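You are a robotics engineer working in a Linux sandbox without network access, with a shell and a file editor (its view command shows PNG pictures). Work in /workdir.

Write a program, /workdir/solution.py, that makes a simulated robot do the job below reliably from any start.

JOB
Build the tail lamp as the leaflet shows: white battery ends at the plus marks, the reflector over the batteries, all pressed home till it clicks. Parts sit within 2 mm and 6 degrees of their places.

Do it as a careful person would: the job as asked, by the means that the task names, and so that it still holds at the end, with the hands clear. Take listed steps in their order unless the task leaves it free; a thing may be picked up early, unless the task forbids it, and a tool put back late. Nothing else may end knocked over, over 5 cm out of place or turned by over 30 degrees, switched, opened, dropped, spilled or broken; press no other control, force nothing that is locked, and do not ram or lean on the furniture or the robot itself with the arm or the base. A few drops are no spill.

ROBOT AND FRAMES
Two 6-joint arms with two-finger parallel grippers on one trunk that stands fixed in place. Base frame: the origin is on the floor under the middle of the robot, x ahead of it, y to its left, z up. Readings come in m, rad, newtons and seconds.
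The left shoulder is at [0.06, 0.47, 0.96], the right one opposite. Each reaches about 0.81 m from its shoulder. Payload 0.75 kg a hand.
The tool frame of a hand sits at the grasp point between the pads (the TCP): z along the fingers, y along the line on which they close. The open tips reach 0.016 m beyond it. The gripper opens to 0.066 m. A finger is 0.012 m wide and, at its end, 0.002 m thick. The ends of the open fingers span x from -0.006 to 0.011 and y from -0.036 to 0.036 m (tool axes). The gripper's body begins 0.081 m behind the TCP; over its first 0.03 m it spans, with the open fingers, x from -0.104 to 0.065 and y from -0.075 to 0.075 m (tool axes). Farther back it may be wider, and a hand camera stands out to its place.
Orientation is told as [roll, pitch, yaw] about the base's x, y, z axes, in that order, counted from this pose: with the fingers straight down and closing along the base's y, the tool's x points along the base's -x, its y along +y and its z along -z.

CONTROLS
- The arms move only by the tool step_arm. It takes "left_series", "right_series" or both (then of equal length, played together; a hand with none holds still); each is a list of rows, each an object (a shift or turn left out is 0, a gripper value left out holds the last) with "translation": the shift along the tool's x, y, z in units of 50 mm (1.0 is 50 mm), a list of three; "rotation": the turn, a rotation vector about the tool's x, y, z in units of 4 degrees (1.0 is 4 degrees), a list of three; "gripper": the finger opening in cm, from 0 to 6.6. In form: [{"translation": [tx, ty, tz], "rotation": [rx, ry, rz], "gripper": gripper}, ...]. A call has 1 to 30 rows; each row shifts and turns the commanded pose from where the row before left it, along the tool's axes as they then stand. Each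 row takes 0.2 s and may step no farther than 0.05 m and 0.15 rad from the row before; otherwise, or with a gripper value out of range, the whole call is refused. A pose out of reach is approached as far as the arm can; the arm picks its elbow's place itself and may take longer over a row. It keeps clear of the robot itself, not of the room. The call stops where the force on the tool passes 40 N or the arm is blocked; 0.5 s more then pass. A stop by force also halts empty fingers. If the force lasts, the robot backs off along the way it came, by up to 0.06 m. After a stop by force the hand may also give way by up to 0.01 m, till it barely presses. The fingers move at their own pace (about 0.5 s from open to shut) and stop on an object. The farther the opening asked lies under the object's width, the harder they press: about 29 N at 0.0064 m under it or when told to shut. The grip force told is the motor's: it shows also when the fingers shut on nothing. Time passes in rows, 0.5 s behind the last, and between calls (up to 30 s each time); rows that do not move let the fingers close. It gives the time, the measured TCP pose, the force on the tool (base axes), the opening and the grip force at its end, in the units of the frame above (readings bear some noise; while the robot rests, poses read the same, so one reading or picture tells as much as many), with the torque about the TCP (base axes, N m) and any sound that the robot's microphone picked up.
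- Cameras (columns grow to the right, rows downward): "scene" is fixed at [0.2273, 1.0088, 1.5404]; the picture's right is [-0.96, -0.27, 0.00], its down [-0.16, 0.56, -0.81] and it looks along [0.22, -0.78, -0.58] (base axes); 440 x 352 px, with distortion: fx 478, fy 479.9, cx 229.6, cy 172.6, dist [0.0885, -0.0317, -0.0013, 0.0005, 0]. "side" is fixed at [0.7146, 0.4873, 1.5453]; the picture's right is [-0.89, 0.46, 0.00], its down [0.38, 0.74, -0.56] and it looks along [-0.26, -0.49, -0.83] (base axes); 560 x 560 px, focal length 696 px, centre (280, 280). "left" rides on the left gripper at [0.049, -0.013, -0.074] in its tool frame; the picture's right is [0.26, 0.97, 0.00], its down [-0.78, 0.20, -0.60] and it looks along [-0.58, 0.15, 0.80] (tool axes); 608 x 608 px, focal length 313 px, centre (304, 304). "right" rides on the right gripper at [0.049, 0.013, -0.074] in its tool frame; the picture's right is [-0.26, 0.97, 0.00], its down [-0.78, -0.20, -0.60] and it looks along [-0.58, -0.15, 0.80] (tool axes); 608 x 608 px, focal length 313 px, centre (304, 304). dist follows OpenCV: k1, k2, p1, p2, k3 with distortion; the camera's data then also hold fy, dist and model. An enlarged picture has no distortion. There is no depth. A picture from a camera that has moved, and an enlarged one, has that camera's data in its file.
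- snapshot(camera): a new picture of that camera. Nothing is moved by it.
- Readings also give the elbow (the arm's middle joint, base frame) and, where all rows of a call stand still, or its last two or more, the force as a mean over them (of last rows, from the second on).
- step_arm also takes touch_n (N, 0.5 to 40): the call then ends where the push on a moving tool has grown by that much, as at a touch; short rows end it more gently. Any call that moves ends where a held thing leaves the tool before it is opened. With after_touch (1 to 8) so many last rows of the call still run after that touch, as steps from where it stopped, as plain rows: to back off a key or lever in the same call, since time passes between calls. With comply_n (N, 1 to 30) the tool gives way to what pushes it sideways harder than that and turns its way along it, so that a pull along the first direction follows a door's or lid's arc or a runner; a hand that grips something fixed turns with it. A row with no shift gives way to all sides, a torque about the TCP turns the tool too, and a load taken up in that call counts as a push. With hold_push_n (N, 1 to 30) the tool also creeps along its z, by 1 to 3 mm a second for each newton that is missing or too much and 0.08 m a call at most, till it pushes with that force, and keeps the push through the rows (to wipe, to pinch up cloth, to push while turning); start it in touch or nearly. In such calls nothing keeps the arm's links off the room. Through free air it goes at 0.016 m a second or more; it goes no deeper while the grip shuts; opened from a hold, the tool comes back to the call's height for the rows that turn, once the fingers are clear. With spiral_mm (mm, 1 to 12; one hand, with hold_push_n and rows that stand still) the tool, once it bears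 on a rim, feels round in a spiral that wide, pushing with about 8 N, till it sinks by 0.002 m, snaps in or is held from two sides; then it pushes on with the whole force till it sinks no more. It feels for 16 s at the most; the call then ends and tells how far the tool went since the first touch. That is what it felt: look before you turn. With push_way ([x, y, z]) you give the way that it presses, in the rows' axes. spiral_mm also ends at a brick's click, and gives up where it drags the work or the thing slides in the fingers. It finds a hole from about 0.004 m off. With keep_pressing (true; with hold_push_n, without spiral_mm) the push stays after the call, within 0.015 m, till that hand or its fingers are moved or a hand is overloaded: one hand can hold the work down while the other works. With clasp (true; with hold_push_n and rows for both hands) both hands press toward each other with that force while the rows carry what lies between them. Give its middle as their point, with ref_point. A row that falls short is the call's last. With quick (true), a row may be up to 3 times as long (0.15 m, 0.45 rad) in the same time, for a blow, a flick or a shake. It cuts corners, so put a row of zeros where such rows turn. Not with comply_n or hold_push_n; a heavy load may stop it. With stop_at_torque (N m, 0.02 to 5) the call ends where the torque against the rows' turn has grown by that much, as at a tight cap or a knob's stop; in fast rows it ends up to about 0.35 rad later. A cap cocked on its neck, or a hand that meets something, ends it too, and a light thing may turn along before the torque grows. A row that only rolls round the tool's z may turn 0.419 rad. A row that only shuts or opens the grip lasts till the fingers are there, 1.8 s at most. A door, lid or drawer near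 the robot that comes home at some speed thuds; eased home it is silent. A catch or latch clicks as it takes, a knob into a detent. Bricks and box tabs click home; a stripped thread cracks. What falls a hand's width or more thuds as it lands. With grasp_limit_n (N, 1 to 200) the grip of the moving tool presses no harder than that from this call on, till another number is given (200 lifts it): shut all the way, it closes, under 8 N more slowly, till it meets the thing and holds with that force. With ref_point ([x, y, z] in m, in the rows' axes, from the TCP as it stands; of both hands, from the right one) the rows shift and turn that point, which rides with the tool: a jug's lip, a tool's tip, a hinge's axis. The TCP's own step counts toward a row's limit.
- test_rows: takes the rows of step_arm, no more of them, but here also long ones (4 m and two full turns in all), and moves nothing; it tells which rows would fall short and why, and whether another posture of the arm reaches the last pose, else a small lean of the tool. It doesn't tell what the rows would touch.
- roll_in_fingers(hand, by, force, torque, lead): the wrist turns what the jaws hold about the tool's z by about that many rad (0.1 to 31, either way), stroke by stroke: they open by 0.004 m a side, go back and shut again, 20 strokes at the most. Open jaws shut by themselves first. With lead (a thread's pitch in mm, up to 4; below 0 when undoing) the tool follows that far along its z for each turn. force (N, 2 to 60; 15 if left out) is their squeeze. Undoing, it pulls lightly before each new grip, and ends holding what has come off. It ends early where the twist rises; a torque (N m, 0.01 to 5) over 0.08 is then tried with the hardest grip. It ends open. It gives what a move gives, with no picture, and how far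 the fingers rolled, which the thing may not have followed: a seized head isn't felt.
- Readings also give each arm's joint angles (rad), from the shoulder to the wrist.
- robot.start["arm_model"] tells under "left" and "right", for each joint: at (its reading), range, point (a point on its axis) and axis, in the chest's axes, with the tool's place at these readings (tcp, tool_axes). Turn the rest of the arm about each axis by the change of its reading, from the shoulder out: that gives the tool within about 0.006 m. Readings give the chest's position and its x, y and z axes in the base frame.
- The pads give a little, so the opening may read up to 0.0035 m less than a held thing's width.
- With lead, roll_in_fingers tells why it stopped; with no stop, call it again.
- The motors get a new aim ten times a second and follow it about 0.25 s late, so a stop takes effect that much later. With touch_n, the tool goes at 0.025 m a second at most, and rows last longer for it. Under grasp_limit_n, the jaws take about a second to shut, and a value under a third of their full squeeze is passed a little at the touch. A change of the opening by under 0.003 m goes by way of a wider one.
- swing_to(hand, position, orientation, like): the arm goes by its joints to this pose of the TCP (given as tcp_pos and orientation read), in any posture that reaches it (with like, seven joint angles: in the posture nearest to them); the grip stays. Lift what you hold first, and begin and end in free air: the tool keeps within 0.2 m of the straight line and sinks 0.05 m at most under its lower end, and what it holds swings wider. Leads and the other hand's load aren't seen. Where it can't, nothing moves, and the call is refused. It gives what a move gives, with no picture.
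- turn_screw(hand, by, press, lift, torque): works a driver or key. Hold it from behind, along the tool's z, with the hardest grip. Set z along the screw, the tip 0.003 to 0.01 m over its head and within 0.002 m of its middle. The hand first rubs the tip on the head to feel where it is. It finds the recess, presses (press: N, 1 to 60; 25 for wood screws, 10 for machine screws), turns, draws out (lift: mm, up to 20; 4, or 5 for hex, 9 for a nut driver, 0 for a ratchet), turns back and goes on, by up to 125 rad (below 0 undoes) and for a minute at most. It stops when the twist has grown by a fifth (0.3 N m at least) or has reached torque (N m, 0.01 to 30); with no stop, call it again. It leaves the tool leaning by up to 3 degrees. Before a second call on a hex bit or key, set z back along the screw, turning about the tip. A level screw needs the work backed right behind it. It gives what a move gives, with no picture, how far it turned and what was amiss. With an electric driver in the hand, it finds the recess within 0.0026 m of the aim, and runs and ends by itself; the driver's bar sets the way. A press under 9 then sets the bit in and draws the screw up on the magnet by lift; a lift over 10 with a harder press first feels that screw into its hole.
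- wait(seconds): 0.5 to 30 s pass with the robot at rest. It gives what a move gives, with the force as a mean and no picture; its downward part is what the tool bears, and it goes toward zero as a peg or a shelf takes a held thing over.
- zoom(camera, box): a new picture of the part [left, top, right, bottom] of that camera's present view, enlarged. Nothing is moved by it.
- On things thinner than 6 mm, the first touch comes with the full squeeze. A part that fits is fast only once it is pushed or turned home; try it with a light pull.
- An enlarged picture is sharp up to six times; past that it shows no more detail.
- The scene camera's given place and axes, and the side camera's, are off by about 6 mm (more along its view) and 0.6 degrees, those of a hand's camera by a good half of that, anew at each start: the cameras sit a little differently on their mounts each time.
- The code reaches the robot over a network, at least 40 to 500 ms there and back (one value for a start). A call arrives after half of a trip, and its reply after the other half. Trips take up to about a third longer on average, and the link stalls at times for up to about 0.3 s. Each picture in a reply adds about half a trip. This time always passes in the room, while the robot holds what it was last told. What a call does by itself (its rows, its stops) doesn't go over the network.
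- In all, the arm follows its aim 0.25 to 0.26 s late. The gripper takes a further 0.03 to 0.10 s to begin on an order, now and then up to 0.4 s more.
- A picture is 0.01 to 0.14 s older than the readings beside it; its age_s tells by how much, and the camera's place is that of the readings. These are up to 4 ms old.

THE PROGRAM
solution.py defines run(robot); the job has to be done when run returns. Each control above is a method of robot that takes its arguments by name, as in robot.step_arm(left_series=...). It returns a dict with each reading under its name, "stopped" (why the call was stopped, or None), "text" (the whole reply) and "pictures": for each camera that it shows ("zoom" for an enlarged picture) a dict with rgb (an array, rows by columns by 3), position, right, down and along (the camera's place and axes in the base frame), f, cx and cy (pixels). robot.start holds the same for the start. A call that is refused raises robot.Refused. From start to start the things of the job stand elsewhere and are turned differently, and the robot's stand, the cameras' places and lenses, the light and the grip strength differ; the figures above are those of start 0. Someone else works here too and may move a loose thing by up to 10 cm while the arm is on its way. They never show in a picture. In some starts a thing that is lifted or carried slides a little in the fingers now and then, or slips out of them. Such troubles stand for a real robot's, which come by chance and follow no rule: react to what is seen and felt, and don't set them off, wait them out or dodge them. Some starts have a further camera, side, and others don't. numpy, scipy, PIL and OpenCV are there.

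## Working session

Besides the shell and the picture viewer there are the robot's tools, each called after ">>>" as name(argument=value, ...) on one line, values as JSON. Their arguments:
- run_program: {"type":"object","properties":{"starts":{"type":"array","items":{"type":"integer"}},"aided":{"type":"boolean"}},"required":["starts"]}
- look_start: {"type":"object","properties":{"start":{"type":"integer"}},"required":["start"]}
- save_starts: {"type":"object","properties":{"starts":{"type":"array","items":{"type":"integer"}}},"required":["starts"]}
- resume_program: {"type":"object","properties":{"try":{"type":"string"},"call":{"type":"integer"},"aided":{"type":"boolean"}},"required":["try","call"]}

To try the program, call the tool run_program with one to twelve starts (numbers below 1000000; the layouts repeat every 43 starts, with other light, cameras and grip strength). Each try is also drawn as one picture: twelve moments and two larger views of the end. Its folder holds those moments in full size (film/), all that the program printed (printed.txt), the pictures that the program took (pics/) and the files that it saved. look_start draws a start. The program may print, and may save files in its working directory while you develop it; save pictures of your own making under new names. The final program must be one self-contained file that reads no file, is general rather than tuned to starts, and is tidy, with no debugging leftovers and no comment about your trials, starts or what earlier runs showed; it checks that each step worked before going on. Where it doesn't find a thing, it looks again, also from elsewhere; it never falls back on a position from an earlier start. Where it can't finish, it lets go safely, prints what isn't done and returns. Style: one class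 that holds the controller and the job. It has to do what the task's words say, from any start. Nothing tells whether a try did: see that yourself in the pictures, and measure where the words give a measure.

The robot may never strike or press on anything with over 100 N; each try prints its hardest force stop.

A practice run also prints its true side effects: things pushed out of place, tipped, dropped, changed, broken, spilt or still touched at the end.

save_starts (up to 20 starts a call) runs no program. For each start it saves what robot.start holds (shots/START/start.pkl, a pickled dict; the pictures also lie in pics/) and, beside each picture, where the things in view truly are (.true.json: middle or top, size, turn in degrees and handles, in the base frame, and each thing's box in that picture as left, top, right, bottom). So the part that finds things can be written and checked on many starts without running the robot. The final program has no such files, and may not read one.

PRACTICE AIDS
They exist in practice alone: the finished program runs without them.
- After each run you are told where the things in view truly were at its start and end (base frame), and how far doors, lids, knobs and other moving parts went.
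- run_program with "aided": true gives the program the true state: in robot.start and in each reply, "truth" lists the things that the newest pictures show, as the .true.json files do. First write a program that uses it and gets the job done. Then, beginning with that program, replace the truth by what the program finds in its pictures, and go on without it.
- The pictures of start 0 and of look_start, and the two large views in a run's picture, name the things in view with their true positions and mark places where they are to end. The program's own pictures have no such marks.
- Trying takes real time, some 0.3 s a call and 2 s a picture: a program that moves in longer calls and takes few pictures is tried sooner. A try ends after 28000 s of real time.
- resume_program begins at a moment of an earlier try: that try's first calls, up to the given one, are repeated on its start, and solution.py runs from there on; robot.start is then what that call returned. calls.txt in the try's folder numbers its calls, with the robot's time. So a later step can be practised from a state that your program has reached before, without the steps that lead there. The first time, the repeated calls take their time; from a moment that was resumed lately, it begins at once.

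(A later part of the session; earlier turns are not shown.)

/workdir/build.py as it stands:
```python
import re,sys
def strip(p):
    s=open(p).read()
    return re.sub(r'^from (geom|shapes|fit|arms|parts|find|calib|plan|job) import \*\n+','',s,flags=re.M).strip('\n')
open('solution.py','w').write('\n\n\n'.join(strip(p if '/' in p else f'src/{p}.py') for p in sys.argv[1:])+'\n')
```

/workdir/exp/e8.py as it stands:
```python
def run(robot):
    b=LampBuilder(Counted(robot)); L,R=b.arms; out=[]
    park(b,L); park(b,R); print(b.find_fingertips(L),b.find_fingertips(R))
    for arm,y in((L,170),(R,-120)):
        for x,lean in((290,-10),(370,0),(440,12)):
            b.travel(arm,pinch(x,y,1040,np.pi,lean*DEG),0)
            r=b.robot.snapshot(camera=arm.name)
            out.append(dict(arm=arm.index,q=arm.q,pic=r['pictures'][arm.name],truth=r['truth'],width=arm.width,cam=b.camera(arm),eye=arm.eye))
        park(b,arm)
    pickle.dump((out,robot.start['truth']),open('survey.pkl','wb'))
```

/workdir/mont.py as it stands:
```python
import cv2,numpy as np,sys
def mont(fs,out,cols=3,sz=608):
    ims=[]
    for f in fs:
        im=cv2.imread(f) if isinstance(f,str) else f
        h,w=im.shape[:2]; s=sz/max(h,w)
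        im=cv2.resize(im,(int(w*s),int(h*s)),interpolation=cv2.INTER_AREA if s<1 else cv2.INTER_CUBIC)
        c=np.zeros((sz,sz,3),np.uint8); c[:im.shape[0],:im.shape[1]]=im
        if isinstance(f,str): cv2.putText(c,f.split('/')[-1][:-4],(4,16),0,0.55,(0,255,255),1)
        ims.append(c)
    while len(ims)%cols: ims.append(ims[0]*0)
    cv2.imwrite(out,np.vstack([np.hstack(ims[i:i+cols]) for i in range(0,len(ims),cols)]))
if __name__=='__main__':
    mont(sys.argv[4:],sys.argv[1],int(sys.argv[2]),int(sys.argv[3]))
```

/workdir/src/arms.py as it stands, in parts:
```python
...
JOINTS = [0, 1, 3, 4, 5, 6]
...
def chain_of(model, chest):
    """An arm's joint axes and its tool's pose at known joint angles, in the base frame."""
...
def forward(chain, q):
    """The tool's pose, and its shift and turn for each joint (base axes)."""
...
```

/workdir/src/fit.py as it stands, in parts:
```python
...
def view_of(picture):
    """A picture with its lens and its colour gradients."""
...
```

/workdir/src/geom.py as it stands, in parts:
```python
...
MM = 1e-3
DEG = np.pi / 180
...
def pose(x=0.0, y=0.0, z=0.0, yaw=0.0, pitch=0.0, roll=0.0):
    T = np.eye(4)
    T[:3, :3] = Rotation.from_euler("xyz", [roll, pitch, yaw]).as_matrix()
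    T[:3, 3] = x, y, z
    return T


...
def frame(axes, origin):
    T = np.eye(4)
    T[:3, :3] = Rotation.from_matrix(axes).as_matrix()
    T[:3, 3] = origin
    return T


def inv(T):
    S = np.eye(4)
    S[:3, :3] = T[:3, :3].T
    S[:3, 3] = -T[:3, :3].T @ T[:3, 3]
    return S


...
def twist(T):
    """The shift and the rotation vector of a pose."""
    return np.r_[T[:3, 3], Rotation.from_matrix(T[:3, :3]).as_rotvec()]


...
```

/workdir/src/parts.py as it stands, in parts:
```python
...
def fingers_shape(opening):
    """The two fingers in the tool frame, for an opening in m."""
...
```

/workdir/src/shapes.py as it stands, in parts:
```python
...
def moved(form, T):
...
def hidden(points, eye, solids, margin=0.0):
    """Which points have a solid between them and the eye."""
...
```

View /workdir/v/a.png

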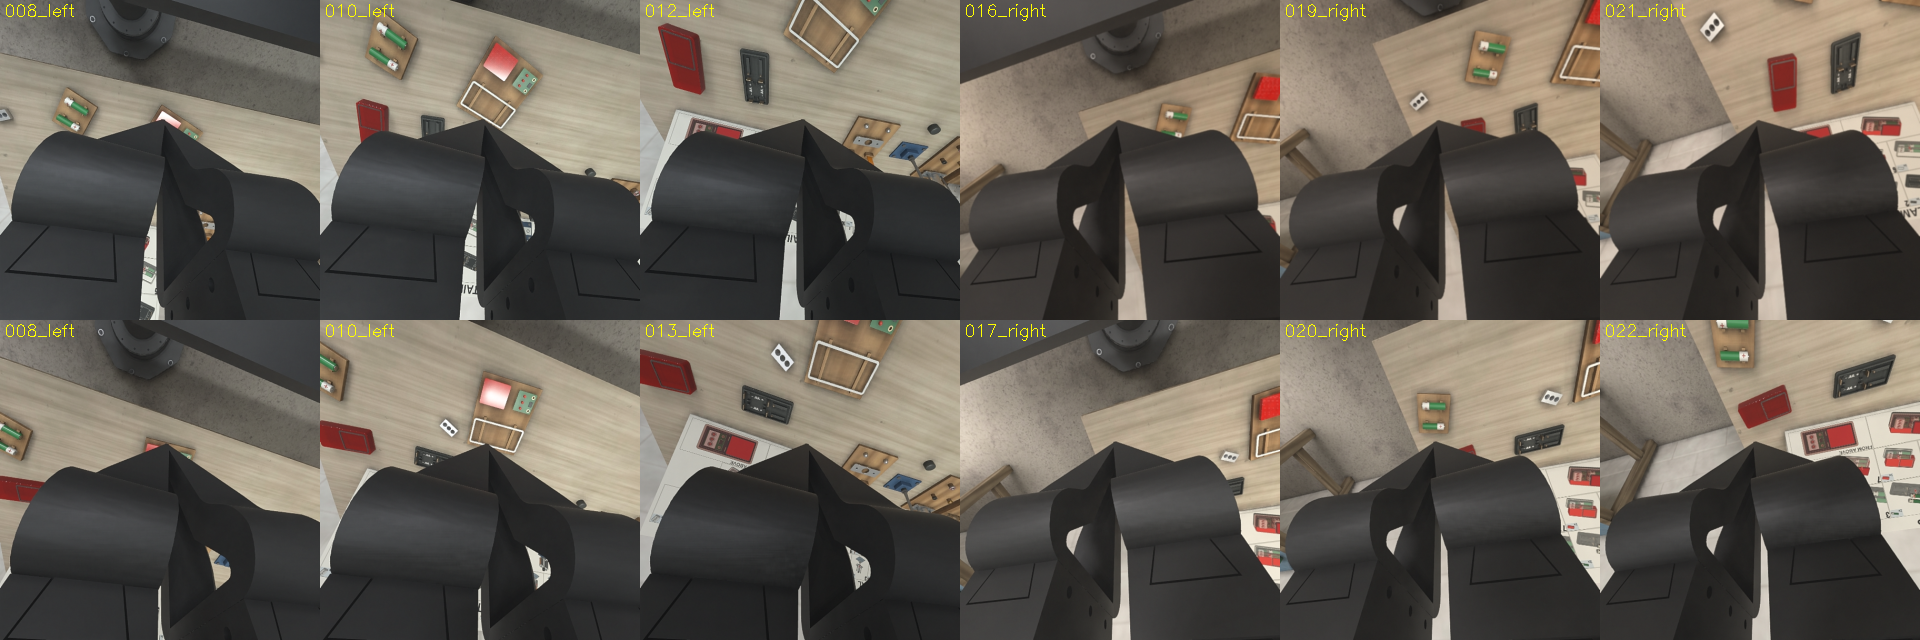

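View /workdir/v/b.png

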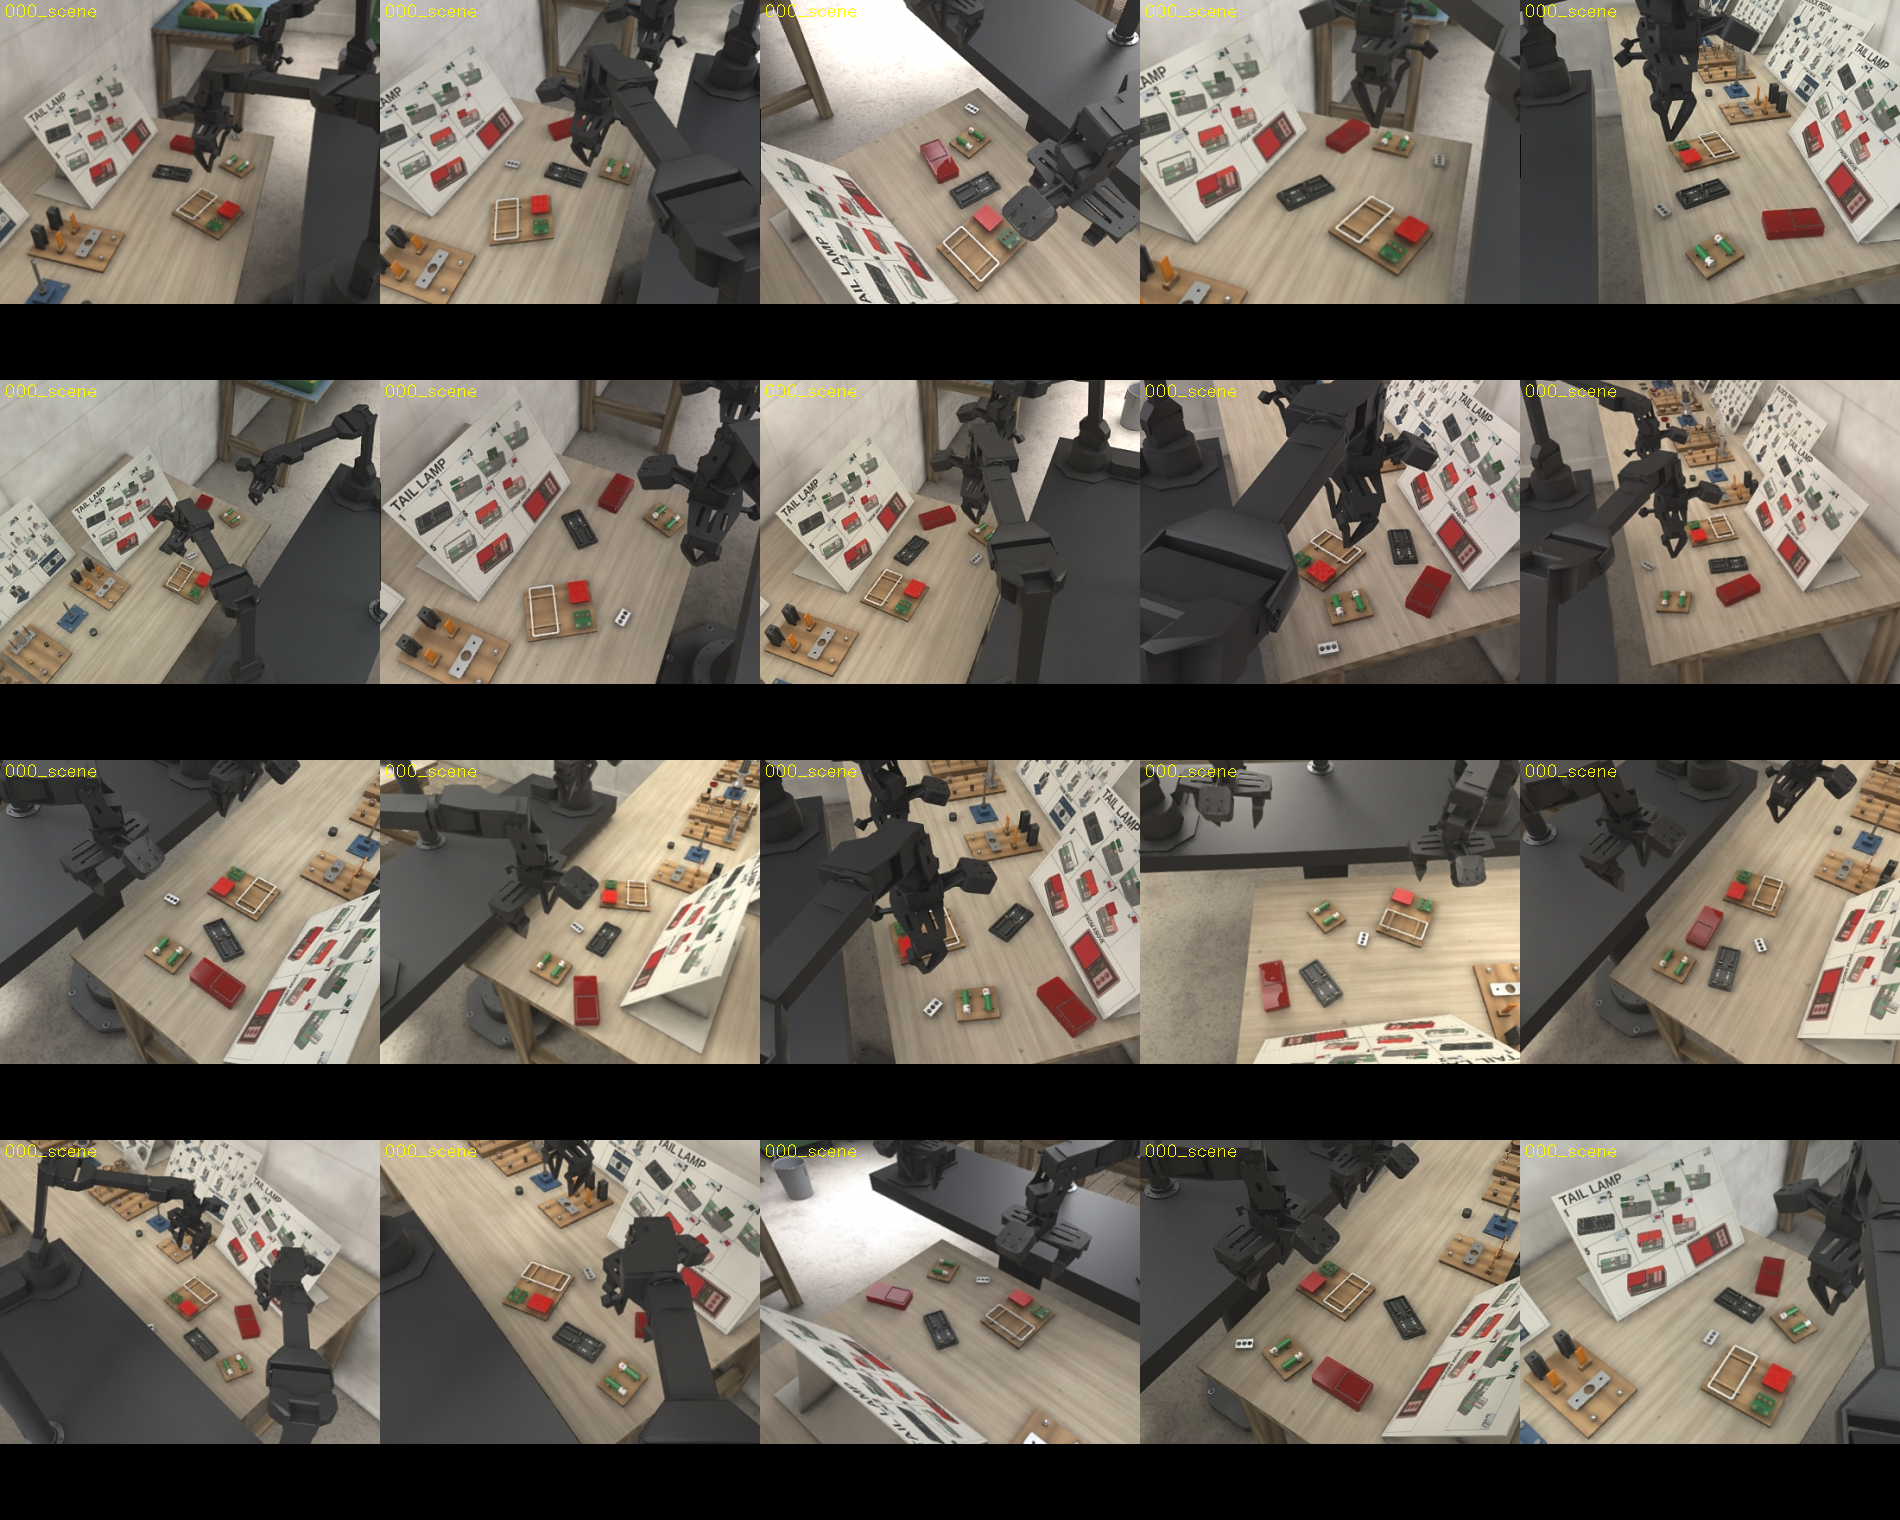

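```bash
cd /workdir && sed -i 's/lean\*DEG),0)/lean*DEG),.066)/; s/for x,lean in((290,-10),(370,0),(440,12))/for x,lean in((300,-4),(370,4),(440,12))/; s/(L,170),(R,-120)/(L,170),(R,-90)/' exp/e8.py && python3 build.py geom shapes fit arms parts calib job exp/common.py exp/e8.py && cat > t3.py <<'E'
from dev import *
from calib import *
import json
ims=[]
for n,c in((0,'left'),(0,'right'),(5,'left')):
    s=pickle.load(open(f'shots/{n}/start.pkl','rb')); chest=frame(np.array(s["chest axes"]).T, s["chest position"]); ch=chain_of(s['arm_model'][c],chest)
    v=view_of(s['pictures'][c]); eye=inv(forward(ch,np.array(s[c+'_joint angles'])[JOINTS])[0])@v.read
    cov=moved(fingers_shape(.066),inv(eye)).solids
    g=np.stack(np.meshgrid(np.arange(608),np.arange(608)),-1).reshape(-1,2); P=np.c_[(g-v.centre)/v.f,np.ones(len(g))]
    m=hidden(P,np.zeros(3),cov,1.5*MM).reshape(608,608)
    im=(255*(v.rgb[...,::-1]/255)**.6).astype('uint8'); im[m,1]=np.minimum(im[m,1].astype(int)+50,255); ims.append(im)
mont(ims,'v/a.png',3,608)
E
python3 t3.py
```

```text
(no output)
```

View /workdir/v/a.png

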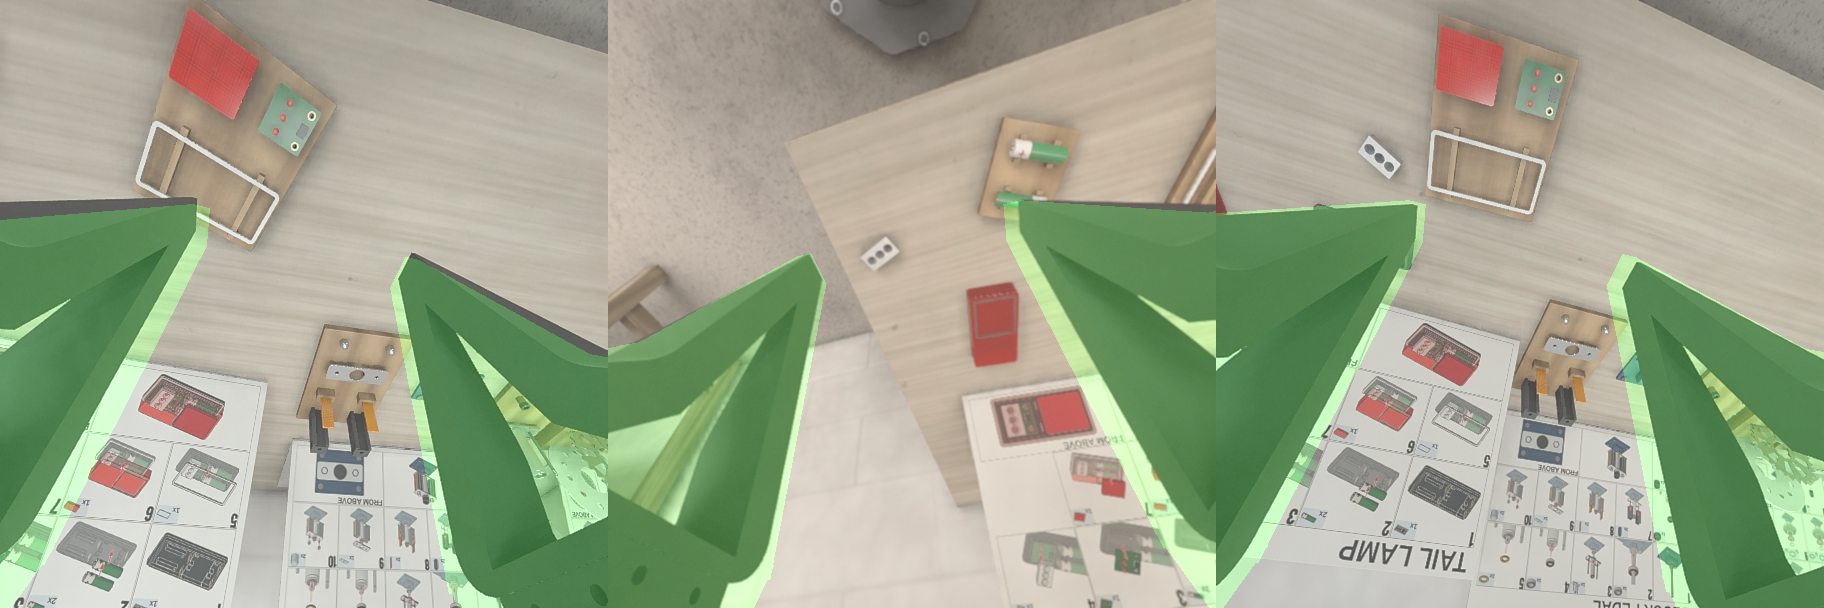

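>>> run_program(starts=[0,1,2,3,4,5,6,7,8,9], aided=true)

```text
start 0: the program ran to its end; ended at 38 s after 18 calls; force stops 0; side effects: none; picture: runs/017_start0/film.png
truly, at the start (base frame, m): lamp base middle [0.572, 0.085, 0.749], turned -177.0 degrees; mirror block middle [0.425, -0.162, 0.745], turned -157.0 degrees; white seal middle [0.457, 0.208, 0.759], turned -111.0 degrees; green battery middle [0.368, 0.009, 0.757], turned -114.0 degrees; green battery middle [0.409, -0.01, 0.757], turned 66.0 degrees; circuit board middle [0.391, 0.27, 0.763], turned -111.0 degrees; red lens middle [0.564, -0.057, 0.753], turned -6.0 degrees; red reflector middle [0.368, 0.211, 0.761], turned -111.0 degrees; ribbed board middle [0.423, 0.221, 0.749], turned -111.0 degrees; ribbed board middle [0.389, 0.0, 0.748], turned -114.0 degrees; dome nut middle [0.626, 0.383, 0.756], turned -90.0 degrees; dome nut middle [0.626, 0.447, 0.756], turned -90.0 degrees; pedal end plate middle [0.676, 0.415, 0.759], turned -90.0 degrees; amber reflector middle [0.73, 0.383, 0.78], turned 0.0 degrees; peg board middle [0.708, 0.415, 0.752], turned -90.0 degrees; dust cap middle [0.598, 0.57, 0.75], turned -90.0 degrees
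truly, at the end (base frame, m): lamp base middle [0.572, 0.085, 0.749], turned -177.0 degrees; mirror block middle [0.425, -0.162, 0.745], turned -157.0 degrees; white seal middle [0.457, 0.208, 0.759], turned -111.0 degrees; green battery middle [0.368, 0.009, 0.757], turned -114.0 degrees; green battery middle [0.409, -0.01, 0.757], turned 66.0 degrees; circuit board middle [0.391, 0.27, 0.763], turned -111.0 degrees; red lens middle [0.564, -0.057, 0.753], turned -6.0 degrees; red reflector middle [0.368, 0.211, 0.761], turned -111.0 degrees; ribbed board middle [0.423, 0.221, 0.749], turned -111.0 degrees; dome nut middle [0.626, 0.383, 0.756], turned -90.0 degrees; dome nut middle [0.626, 0.447, 0.756], turned -90.0 degrees; dust cap middle [0.598, 0.57, 0.75], turned -90.0 degrees
0.5982333652326253 0.46857450378230964

start 1: the program ran to its end; ended at 36 s after 18 calls; force stops 0; side effects: none; picture: runs/017_start1/film.png
truly, at the start (base frame, m): lamp base middle [0.445, 0.005, 0.749], turned 179.0 degrees; mirror block middle [0.604, 0.024, 0.745], turned -86.0 degrees; white seal middle [0.529, 0.197, 0.759], turned -64.0 degrees; green battery middle [0.286, -0.055, 0.757], turned -91.0 degrees; green battery middle [0.331, -0.056, 0.757], turned 89.0 degrees; circuit board middle [0.439, 0.19, 0.763], turned -64.0 degrees; red lens middle [0.505, -0.169, 0.753], turned 45.0 degrees; red reflector middle [0.468, 0.133, 0.761], turned -64.0 degrees; ribbed board middle [0.497, 0.181, 0.749], turned -64.0 degrees; ribbed board middle [0.309, -0.055, 0.748], turned -91.0 degrees; dome nut middle [0.576, 0.333, 0.756], turned -90.0 degrees; dome nut middle [0.576, 0.397, 0.756], turned -90.0 degrees
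truly, at the end (base frame, m): lamp base middle [0.445, 0.005, 0.749], turned 179.0 degrees; mirror block middle [0.604, 0.024, 0.745], turned -86.0 degrees; white seal middle [0.529, 0.197, 0.759], turned -64.0 degrees; green battery middle [0.286, -0.055, 0.757], turned -91.0 degrees; green battery middle [0.331, -0.056, 0.757], turned 89.0 degrees; circuit board middle [0.439, 0.19, 0.763], turned -64.0 degrees; red lens middle [0.505, -0.169, 0.753], turned 45.0 degrees; red reflector middle [0.468, 0.133, 0.761], turned -64.0 degrees; dust cap middle [0.548, 0.52, 0.75], turned -90.0 degrees; dome nut middle [0.576, 0.397, 0.756], turned -90.0 degrees; dome nut middle [0.576, 0.333, 0.756], turned -90.0 degrees; ribbed board middle [0.497, 0.181, 0.749], turned -64.0 degrees; ribbed board middle [0.309, -0.055, 0.748], turned -91.0 degrees; pedal end plate middle [0.626, 0.365, 0.759], turned -90.0 degrees
0.6294174741157514 0.49431332996286925

start 2: the program ran to its end; ended at 37 s after 18 calls; force stops 0; side effects: none; picture: runs/017_start2/film.png
truly, at the start (base frame, m): lamp base middle [0.426, 0.121, 0.749], turned -5.0 degrees; mirror block middle [0.273, -0.094, 0.745], turned -164.0 degrees; white seal middle [0.536, 0.246, 0.759], turned -83.0 degrees; green battery middle [0.325, -0.006, 0.757], turned -80.0 degrees; green battery middle [0.369, 0.001, 0.757], turned 100.0 degrees; circuit board middle [0.448, 0.269, 0.763], turned -83.0 degrees; red lens middle [0.452, 0.004, 0.753], turned 81.0 degrees; red reflector middle [0.456, 0.206, 0.761], turned -83.0 degrees; dome nut middle [0.526, 0.433, 0.756], turned -90.0 degrees; ribbed board middle [0.347, -0.003, 0.748], turned -80.0 degrees; amber reflector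 middle [0.63, 0.433, 0.78], turned 0.0 degrees; pedal end plate middle [0.576, 0.465, 0.759], turned -90.0 degrees; dome nut middle [0.526, 0.497, 0.756], turned -90.0 degrees; ribbed board middle [0.5, 0.242, 0.749], turned -83.0 degrees; amber reflector middle [0.63, 0.497, 0.78], turned 0.0 degrees; peg board middle [0.608, 0.465, 0.752], turned -90.0 degrees
truly, at the end (base frame, m): lamp base middle [0.426, 0.121, 0.749], turned -5.0 degrees; mirror block middle [0.273, -0.094, 0.745], turned -164.0 degrees; white seal middle [0.536, 0.246, 0.759], turned -83.0 degrees; green battery middle [0.325, -0.006, 0.757], turned -80.0 degrees; green battery middle [0.369, 0.001, 0.757], turned 100.0 degrees; circuit board middle [0.448, 0.269, 0.763], turned -83.0 degrees; red lens middle [0.452, 0.004, 0.753], turned 81.0 degrees; red reflector middle [0.456, 0.206, 0.761], turned -83.0 degrees; dome nut middle [0.526, 0.433, 0.756], turned -90.0 degrees; dome nut middle [0.526, 0.497, 0.756], turned -90.0 degrees; ribbed board middle [0.5, 0.242, 0.749], turned -83.0 degrees; pedal end plate middle [0.576, 0.465, 0.759], turned -90.0 degrees; amber reflector middle [0.63, 0.433, 0.78], turned 0.0 degrees; peg board middle [0.608, 0.465, 0.752], turned -90.0 degrees; amber reflector middle [0.63, 0.497, 0.78], turned 0.0 degrees
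0.5761099285604202 0.5379795844781794

start 3: the program ran to its end; ended at 35 s after 18 calls; force stops 0; side effects: none; picture: runs/017_start3/film.png
truly, at the start (base frame, m): lamp base middle [0.514, -0.001, 0.749], turned -126.0 degrees; mirror block middle [0.264, -0.202, 0.745], turned -172.0 degrees; white seal middle [0.37, 0.046, 0.759], turned -110.0 degrees; green battery middle [0.355, -0.23, 0.757], turned -94.0 degrees; green battery middle [0.4, -0.233, 0.757], turned 86.0 degrees; circuit board middle [0.302, 0.107, 0.763], turned -110.0 degrees; red lens middle [0.494, -0.223, 0.753], turned -108.0 degrees; red reflector middle [0.281, 0.046, 0.761], turned -110.0 degrees; ribbed board middle [0.377, -0.231, 0.748], turned -94.0 degrees; ribbed board middle [0.336, 0.058, 0.749], turned -110.0 degrees; dome nut middle [0.526, 0.283, 0.756], turned -90.0 degrees; leaflet middle [0.723, -0.023, 0.873], turned -96.0 degrees; dome nut middle [0.526, 0.347, 0.756], turned -90.0 degrees; pedal end plate middle [0.576, 0.315, 0.759], turned -90.0 degrees; amber reflector middle [0.63, 0.283, 0.78], turned 0.0 degrees
truly, at the end (base frame, m): lamp base middle [0.514, -0.001, 0.749], turned -126.0 degrees; mirror block middle [0.264, -0.202, 0.745], turned -172.0 degrees; white seal middle [0.37, 0.046, 0.759], turned -110.0 degrees; green battery middle [0.355, -0.23, 0.757], turned -94.0 degrees; green battery middle [0.4, -0.233, 0.757], turned 86.0 degrees; circuit board middle [0.302, 0.107, 0.763], turned -110.0 degrees; red lens middle [0.494, -0.223, 0.753], turned -108.0 degrees; red reflector middle [0.281, 0.046, 0.761], turned -110.0 degrees; ribbed board middle [0.377, -0.231, 0.748], turned -94.0 degrees;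 dust cap middle [0.498, 0.47, 0.75], turned -90.0 degrees; dome nut middle [0.526, 0.347, 0.756], turned -90.0 degrees; dome nut middle [0.526, 0.283, 0.756], turned -90.0 degrees; pedal end plate middle [0.576, 0.315, 0.759], turned -90.0 degrees; ribbed board middle [0.336, 0.058, 0.749], turned -110.0 degrees; amber reflector middle [0.63, 0.347, 0.78], turned 0.0 degrees; peg board middle [0.608, 0.315, 0.752], turned -90.0 degrees
0.5882780504734488 0.5865805430662397

start 4: the program ran to its end; ended at 43 s after 18 calls; force stops 0; side effects: none; picture: runs/017_start4/film.png
truly, at the start (base frame, m): lamp base middle [0.404, 0.021, 0.749], turned 13.0 degrees; mirror block middle [0.306, -0.015, 0.745], turned -157.0 degrees; white seal middle [0.481, 0.189, 0.759], turned -81.0 degrees; green battery middle [0.362, -0.166, 0.757], turned -69.0 degrees; green battery middle [0.405, -0.15, 0.757], turned 111.0 degrees; circuit board middle [0.393, 0.209, 0.763], turned -81.0 degrees; red lens middle [0.557, -0.127, 0.753], turned 171.0 degrees; red reflector middle [0.403, 0.146, 0.761], turned -81.0 degrees; ribbed board middle [0.446, 0.183, 0.749], turned -81.0 degrees; ribbed board middle [0.384, -0.158, 0.748], turned -69.0 degrees; dome nut middle [0.576, 0.333, 0.756], turned -90.0 degrees; dome nut middle [0.576, 0.397, 0.756], turned -90.0 degrees; pedal end plate middle [0.626, 0.365, 0.759], turned -90.0 degrees
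truly, at the end (base frame, m): lamp base middle [0.404, 0.021, 0.749], turned 13.0 degrees; mirror block middle [0.306, -0.015, 0.745], turned -157.0 degrees; white seal middle [0.481, 0.189, 0.759], turned -81.0 degrees; green battery middle [0.362, -0.166, 0.757], turned -69.0 degrees; green battery middle [0.405, -0.15, 0.757], turned 111.0 degrees; circuit board middle [0.393, 0.209, 0.763], turned -81.0 degrees; red lens middle [0.557, -0.127, 0.753], turned 171.0 degrees; red reflector middle [0.403, 0.146, 0.761], turned -81.0 degrees; ribbed board middle [0.384, -0.158, 0.748], turned -69.0 degrees; ribbed board middle [0.446, 0.183, 0.749], turned -81.0 degrees; dust cap middle [0.548, 0.52, 0.75], turned -90.0 degrees; dome nut middle [0.576, 0.397, 0.756], turned -90.0 degrees; dome nut middle [0.576, 0.333, 0.756], turned -90.0 degrees; pedal end plate middle [0.626, 0.365, 0.759], turned -90.0 degrees
0.6230157277197048 0.5515991297002014

start 5: the program ran to its end; ended at 46 s after 18 calls; force stops 0; side effects: none; picture: runs/017_start5/film.png
truly, at the start (base frame, m): lamp base middle [0.593, 0.101, 0.749], turned 90.0 degrees; mirror block middle [0.488, 0.115, 0.745], turned 151.0 degrees; white seal middle [0.467, 0.224, 0.759], turned -86.0 degrees; green battery middle [0.431, -0.133, 0.757], turned -107.0 degrees; green battery middle [0.474, -0.147, 0.757], turned 73.0 degrees; circuit board middle [0.381, 0.253, 0.763], turned -86.0 degrees; red lens middle [0.592, -0.118, 0.753], turned -83.0 degrees; red reflector middle [0.385, 0.189, 0.761], turned -86.0 degrees; ribbed board middle [0.453, -0.14, 0.748], turned -107.0 degrees; ribbed board middle [0.431, 0.222, 0.749], turned -86.0 degrees; dome nut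 middle [0.626, 0.383, 0.756], turned -90.0 degrees; dome nut middle [0.626, 0.447, 0.756], turned -90.0 degrees; pedal end plate middle [0.676, 0.415, 0.759], turned -90.0 degrees; amber reflector middle [0.73, 0.383, 0.78], turned 0.0 degrees; leaflet middle [0.784, 0.123, 0.873], turned -93.0 degrees; peg board middle [0.708, 0.415, 0.752], turned -90.0 degrees
truly, at the end (base frame, m): lamp base middle [0.593, 0.101, 0.749], turned 90.0 degrees; mirror block middle [0.488, 0.115, 0.745], turned 151.0 degrees; white seal middle [0.467, 0.224, 0.759], turned -86.0 degrees; green battery middle [0.431, -0.133, 0.757], turned -107.0 degrees; green battery middle [0.474, -0.147, 0.757], turned 73.0 degrees; circuit board middle [0.381, 0.253, 0.763], turned -86.0 degrees; red lens middle [0.592, -0.118, 0.753], turned -83.0 degrees; red reflector middle [0.385, 0.189, 0.761], turned -86.0 degrees; ribbed board middle [0.431, 0.222, 0.749], turned -86.0 degrees; ribbed board middle [0.453, -0.14, 0.748], turned -107.0 degrees; dome nut middle [0.626, 0.383, 0.756], turned -90.0 degrees; dome nut middle [0.626, 0.447, 0.756], turned -90.0 degrees; dust cap middle [0.598, 0.57, 0.75], turned -90.0 degrees
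0.5809536064517283 0.5316864256220127

start 6: the program ran to its end; ended at 37 s after 18 calls; force stops 0; side effects: none; picture: runs/017_start6/film.png
truly, at the start (base frame, m): lamp base middle [0.596, 0.017, 0.749], turned 139.0 degrees; mirror block middle [0.406, 0.2, 0.745], turned 171.0 degrees; white seal middle [0.575, 0.261, 0.759], turned -57.0 degrees; green battery middle [0.379, -0.093, 0.757], turned -111.0 degrees; green battery middle [0.421, -0.109, 0.757], turned 69.0 degrees; circuit board middle [0.486, 0.244, 0.763], turned -57.0 degrees; red lens middle [0.548, -0.129, 0.753], turned -95.0 degrees; red reflector middle [0.521, 0.19, 0.761], turned -57.0 degrees; ribbed board middle [0.4, -0.101, 0.748], turned -111.0 degrees; ribbed board middle [0.545, 0.241, 0.749], turned -57.0 degrees
truly, at the end (base frame, m): lamp base middle [0.596, 0.017, 0.749], turned 139.0 degrees; mirror block middle [0.406, 0.2, 0.745], turned 171.0 degrees; white seal middle [0.575, 0.261, 0.759], turned -57.0 degrees; green battery middle [0.379, -0.093, 0.757], turned -111.0 degrees; green battery middle [0.421, -0.109, 0.757], turned 69.0 degrees; circuit board middle [0.486, 0.244, 0.763], turned -57.0 degrees; red lens middle [0.548, -0.129, 0.753], turned -95.0 degrees; red reflector middle [0.521, 0.19, 0.761], turned -57.0 degrees; ribbed board middle [0.4, -0.101, 0.748], turned -111.0 degrees; ribbed board middle [0.545, 0.241, 0.749], turned -57.0 degrees; dome nut middle [0.626, 0.383, 0.756], turned -90.0 degrees; dome nut middle [0.626, 0.447, 0.756], turned -90.0 degrees; dust cap middle [0.598, 0.57, 0.75], turned -90.0 degrees
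0.5561577649412198 0.5543311676444761

start 7: the program ran to its end; ended at 38 s after 18 calls; force stops 0; side effects: none; picture: runs/017_start7/film.png
truly, at the start (base frame, m): lamp base middle [0.502, 0.04, 0.749], turned -102.0 degrees; mirror block middle [0.299, 0.005, 0.745], turned 159.0 degrees; white seal middle [0.51, 0.207, 0.759], turned -94.0 degrees; green battery middle [0.285, -0.096, 0.757], turned -114.0 degrees; green battery middle [0.326, -0.114, 0.757], turned 66.0 degrees; circuit board middle [0.429, 0.247, 0.763], turned -94.0 degrees; red lens middle [0.478, -0.113, 0.753], turned -135.0 degrees; red reflector middle [0.424, 0.183, 0.761], turned -94.0 degrees; ribbed board middle [0.305, -0.105, 0.748], turned -114.0 degrees; ribbed board middle [0.474, 0.21, 0.749], turned -94.0 degrees
truly, at the end (base frame, m): lamp base middle [0.502, 0.04, 0.749], turned -102.0 degrees; mirror block middle [0.299, 0.005, 0.745], turned 159.0 degrees; white seal middle [0.51, 0.207, 0.759], turned -94.0 degrees; green battery middle [0.285, -0.096, 0.757], turned -114.0 degrees; green battery middle [0.326, -0.114, 0.757], turned 66.0 degrees; circuit board middle [0.429, 0.247, 0.763], turned -94.0 degrees; red lens middle [0.478, -0.113, 0.753], turned -135.0 degrees; red reflector middle [0.424, 0.183, 0.761], turned -94.0 degrees; dome nut middle [0.526, 0.383, 0.756], turned -90.0 degrees; dome nut middle [0.526, 0.447, 0.756], turned -90.0 degrees; ribbed board middle [0.474, 0.21, 0.749], turned -94.0 degrees; dust cap middle [0.498, 0.57, 0.75], turned -90.0 degrees; ribbed board middle [0.305, -0.105, 0.748], turned -114.0 degrees; pedal end plate middle [0.576, 0.415, 0.759], turned -90.0 degrees; peg board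 middle [0.608, 0.415, 0.752], turned -90.0 degrees; amber reflector middle [0.63, 0.383, 0.78], turned 0.0 degrees
0.6163438901564271 0.47450289105307647

start 8: the program ran to its end; ended at 42 s after 18 calls; force stops 0; side effects: none; picture: runs/017_start8/film.png
truly, at the start (base frame, m): lamp base middle [0.552, 0.091, 0.749], turned 75.0 degrees; mirror block middle [0.298, -0.123, 0.745], turned 84.0 degrees; white seal middle [0.392, 0.126, 0.759], turned -58.0 degrees; green battery middle [0.344, -0.041, 0.757], turned -92.0 degrees; green battery middle [0.389, -0.042, 0.757], turned 88.0 degrees; circuit board middle [0.302, 0.111, 0.763], turned -58.0 degrees; red lens middle [0.543, -0.059, 0.753], turned 40.0 degrees; red reflector middle [0.336, 0.056, 0.761], turned -58.0 degrees; ribbed board middle [0.366, -0.041, 0.748], turned -92.0 degrees; ribbed board middle [0.361, 0.107, 0.749], turned -58.0 degrees
truly, at the end (base frame, m): lamp base middle [0.552, 0.091, 0.749], turned 75.0 degrees; mirror block middle [0.298, -0.123, 0.745], turned 84.0 degrees; white seal middle [0.392, 0.126, 0.759], turned -58.0 degrees; green battery middle [0.344, -0.041, 0.757], turned -92.0 degrees; green battery middle [0.389, -0.042, 0.757], turned 88.0 degrees; circuit board middle [0.302, 0.111, 0.763], turned -58.0 degrees; red lens middle [0.543, -0.059, 0.753], turned 40.0 degrees; red reflector middle [0.336, 0.056, 0.761], turned -58.0 degrees; dome nut middle [0.526, 0.433, 0.756], turned -90.0 degrees; dome nut middle [0.526, 0.497, 0.756], turned -90.0 degrees; ribbed board middle [0.361, 0.107, 0.749], turned -58.0 degrees; pedal end plate middle [0.576, 0.465, 0.759], turned -90.0 degrees; dust cap middle [0.498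, 0.62, 0.75], turned -90.0 degrees; amber reflector middle [0.63, 0.433, 0.78], turned 0.0 degrees; peg board middle [0.608, 0.465, 0.752], turned -90.0 degrees; ribbed board middle [0.366, -0.041, 0.748], turned -92.0 degrees
0.6103833785616486 0.3273362233837231

start 9: the program ran to its end; ended at 36 s after 18 calls; force stops 0; side effects: none; picture: runs/017_start9/film.png
truly, at the start (base frame, m): lamp base middle [0.529, 0.061, 0.749], turned 172.0 degrees; mirror block middle [0.296, 0.125, 0.745], turned -143.0 degrees; white seal middle [0.559, 0.233, 0.759], turned -90.0 degrees; green battery middle [0.319, -0.029, 0.757], turned -111.0 degrees; green battery middle [0.361, -0.045, 0.757], turned 69.0 degrees; circuit board middle [0.475, 0.267, 0.763], turned -90.0 degrees; red lens middle [0.521, -0.052, 0.753], turned 13.0 degrees; red reflector middle [0.475, 0.203, 0.761], turned -90.0 degrees; ribbed board middle [0.34, -0.037, 0.748], turned -111.0 degrees; ribbed board middle [0.523, 0.233, 0.749], turned -90.0 degrees; dome nut middle [0.576, 0.383, 0.756], turned -90.0 degrees; pedal end plate middle [0.626, 0.415, 0.759], turned -90.0 degrees; amber reflector middle [0.68, 0.383, 0.78], turned 0.0 degrees; peg board middle [0.658, 0.415, 0.752], turned -90.0 degrees
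truly, at the end (base frame, m): lamp base middle [0.529, 0.061, 0.749], turned 172.0 degrees; mirror block middle [0.296, 0.125, 0.745], turned -143.0 degrees; white seal middle [0.559, 0.233, 0.759], turned -90.0 degrees; green battery middle [0.319, -0.029, 0.757], turned -111.0 degrees; green battery middle [0.361, -0.045, 0.757], turned 69.0 degrees; circuit board middle [0.475, 0.267, 0.763], turned -90.0 degrees; red lens middle [0.521, -0.052, 0.753], turned 13.0 degrees; red reflector middle [0.475, 0.203, 0.761], turned -90.0 degrees; ribbed board middle [0.523, 0.233, 0.749], turned -90.0 degrees; dome nut middle [0.576, 0.383, 0.756], turned -90.0 degrees; dome nut middle [0.576, 0.447, 0.756], turned -90.0 degrees; dust cap middle [0.548, 0.57, 0.75], turned -90.0 degrees; pedal end plate middle [0.626, 0.415, 0.759], turned -90.0 degrees; ribbed board middle [0.34, -0.037, 0.748], turned -111.0 degrees
0.5997484303986387 0.47776135000643066
```

```bash
cd /workdir && cat > sv.py <<'E'
from dev import *
from calib import *
import glob,json
NAMES={'lamp base':'base','red lens':'lens','white seal':'seal','circuit board':'circuit board','red reflector':'reflector','mirror block':'mirror block','green battery':'battery'}
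def load(n):
    out,t0=pickle.load(open(f'runs/017_start{n}/survey.pkl','rb')); th={}
    for t in t0+[t for o in out for t in o['truth']]:
        if t['name'] in NAMES: th[t['name'],tuple(t['centre'])]=t
    return out,[(NAMES[t['name']],pose(*t['centre'][:2],.757 if t['name']=='green battery' else t['foot_top_z'][0],t['yaw']*DEG)) for t in th.values()]
if __name__=='__main__':
    mont([o['pic']['rgb'][...,::-1] for n in(2,3,6,8) for o in load(n)[0]],'v/a.png',6,330)
    for n in range(10):
        out=load(n)[0]; print(n,[twist(inv(load(0)[0][k]['eye'])@out[k]['eye'])/np.array([MM]*3+[DEG]*3) for k in(0,3)])
E
python3 sv.py
```

```text
0 [array([0., 0., 0., 0., 0., 0.]), array([0., 0., 0., 0., 0., 0.])]
1 [array([-3.2 , -2.18, -5.88, -0.05, -0.02,  0.23]), array([ 2.62, -3.63, -0.15, -0.29, -0.22,  0.34])]
2 [array([-2.49,  1.1 , -6.13, -0.15,  0.33,  0.14]), array([ 1.79, -2.24,  3.94, -0.36, -0.28, -0.27])]
3 [array([ 0.78, -1.97, -3.74, -0.05,  0.28,  0.13]), array([-1.08,  0.13, -2.9 , -0.49, -0.2 ,  0.22])]
4 [array([ 0.89, -5.82, -5.51,  0.09,  0.15,  0.27]), array([ 0.  , -0.84,  2.84, -0.36, -0.23, -0.11])]
5 [array([-2.07, -3.13,  1.97, -0.15,  0.12, -0.32]), array([ 1.7 , -0.99, -1.4 , -0.32,  0.05, -0.21])]
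6 [array([ 0.05, -4.22,  5.76,  0.07,  0.23,  0.17]), array([-0.8 ,  0.53, -6.19, -0.33, -0.06, -0.14])]
7 [array([-0.29, -2.17, -7.66,  0.14,  0.02, -0.1 ]), array([ 0.43, -4.52, -4.73, -0.2 , -0.09,  0.24])]
8 [array([ 0.33,  0.07,  0.34,  0.01,  0.35, -0.47]), array([ 7.48,  0.05,  2.08, -0.37, -0.47,  0.49])]
9 [array([ 1.87, -6.07,  0.43,  0.36,  0.04, -0.25]), array([ 3.41, -1.37,  3.44, -0.44, -0.18,  0.02])]
```

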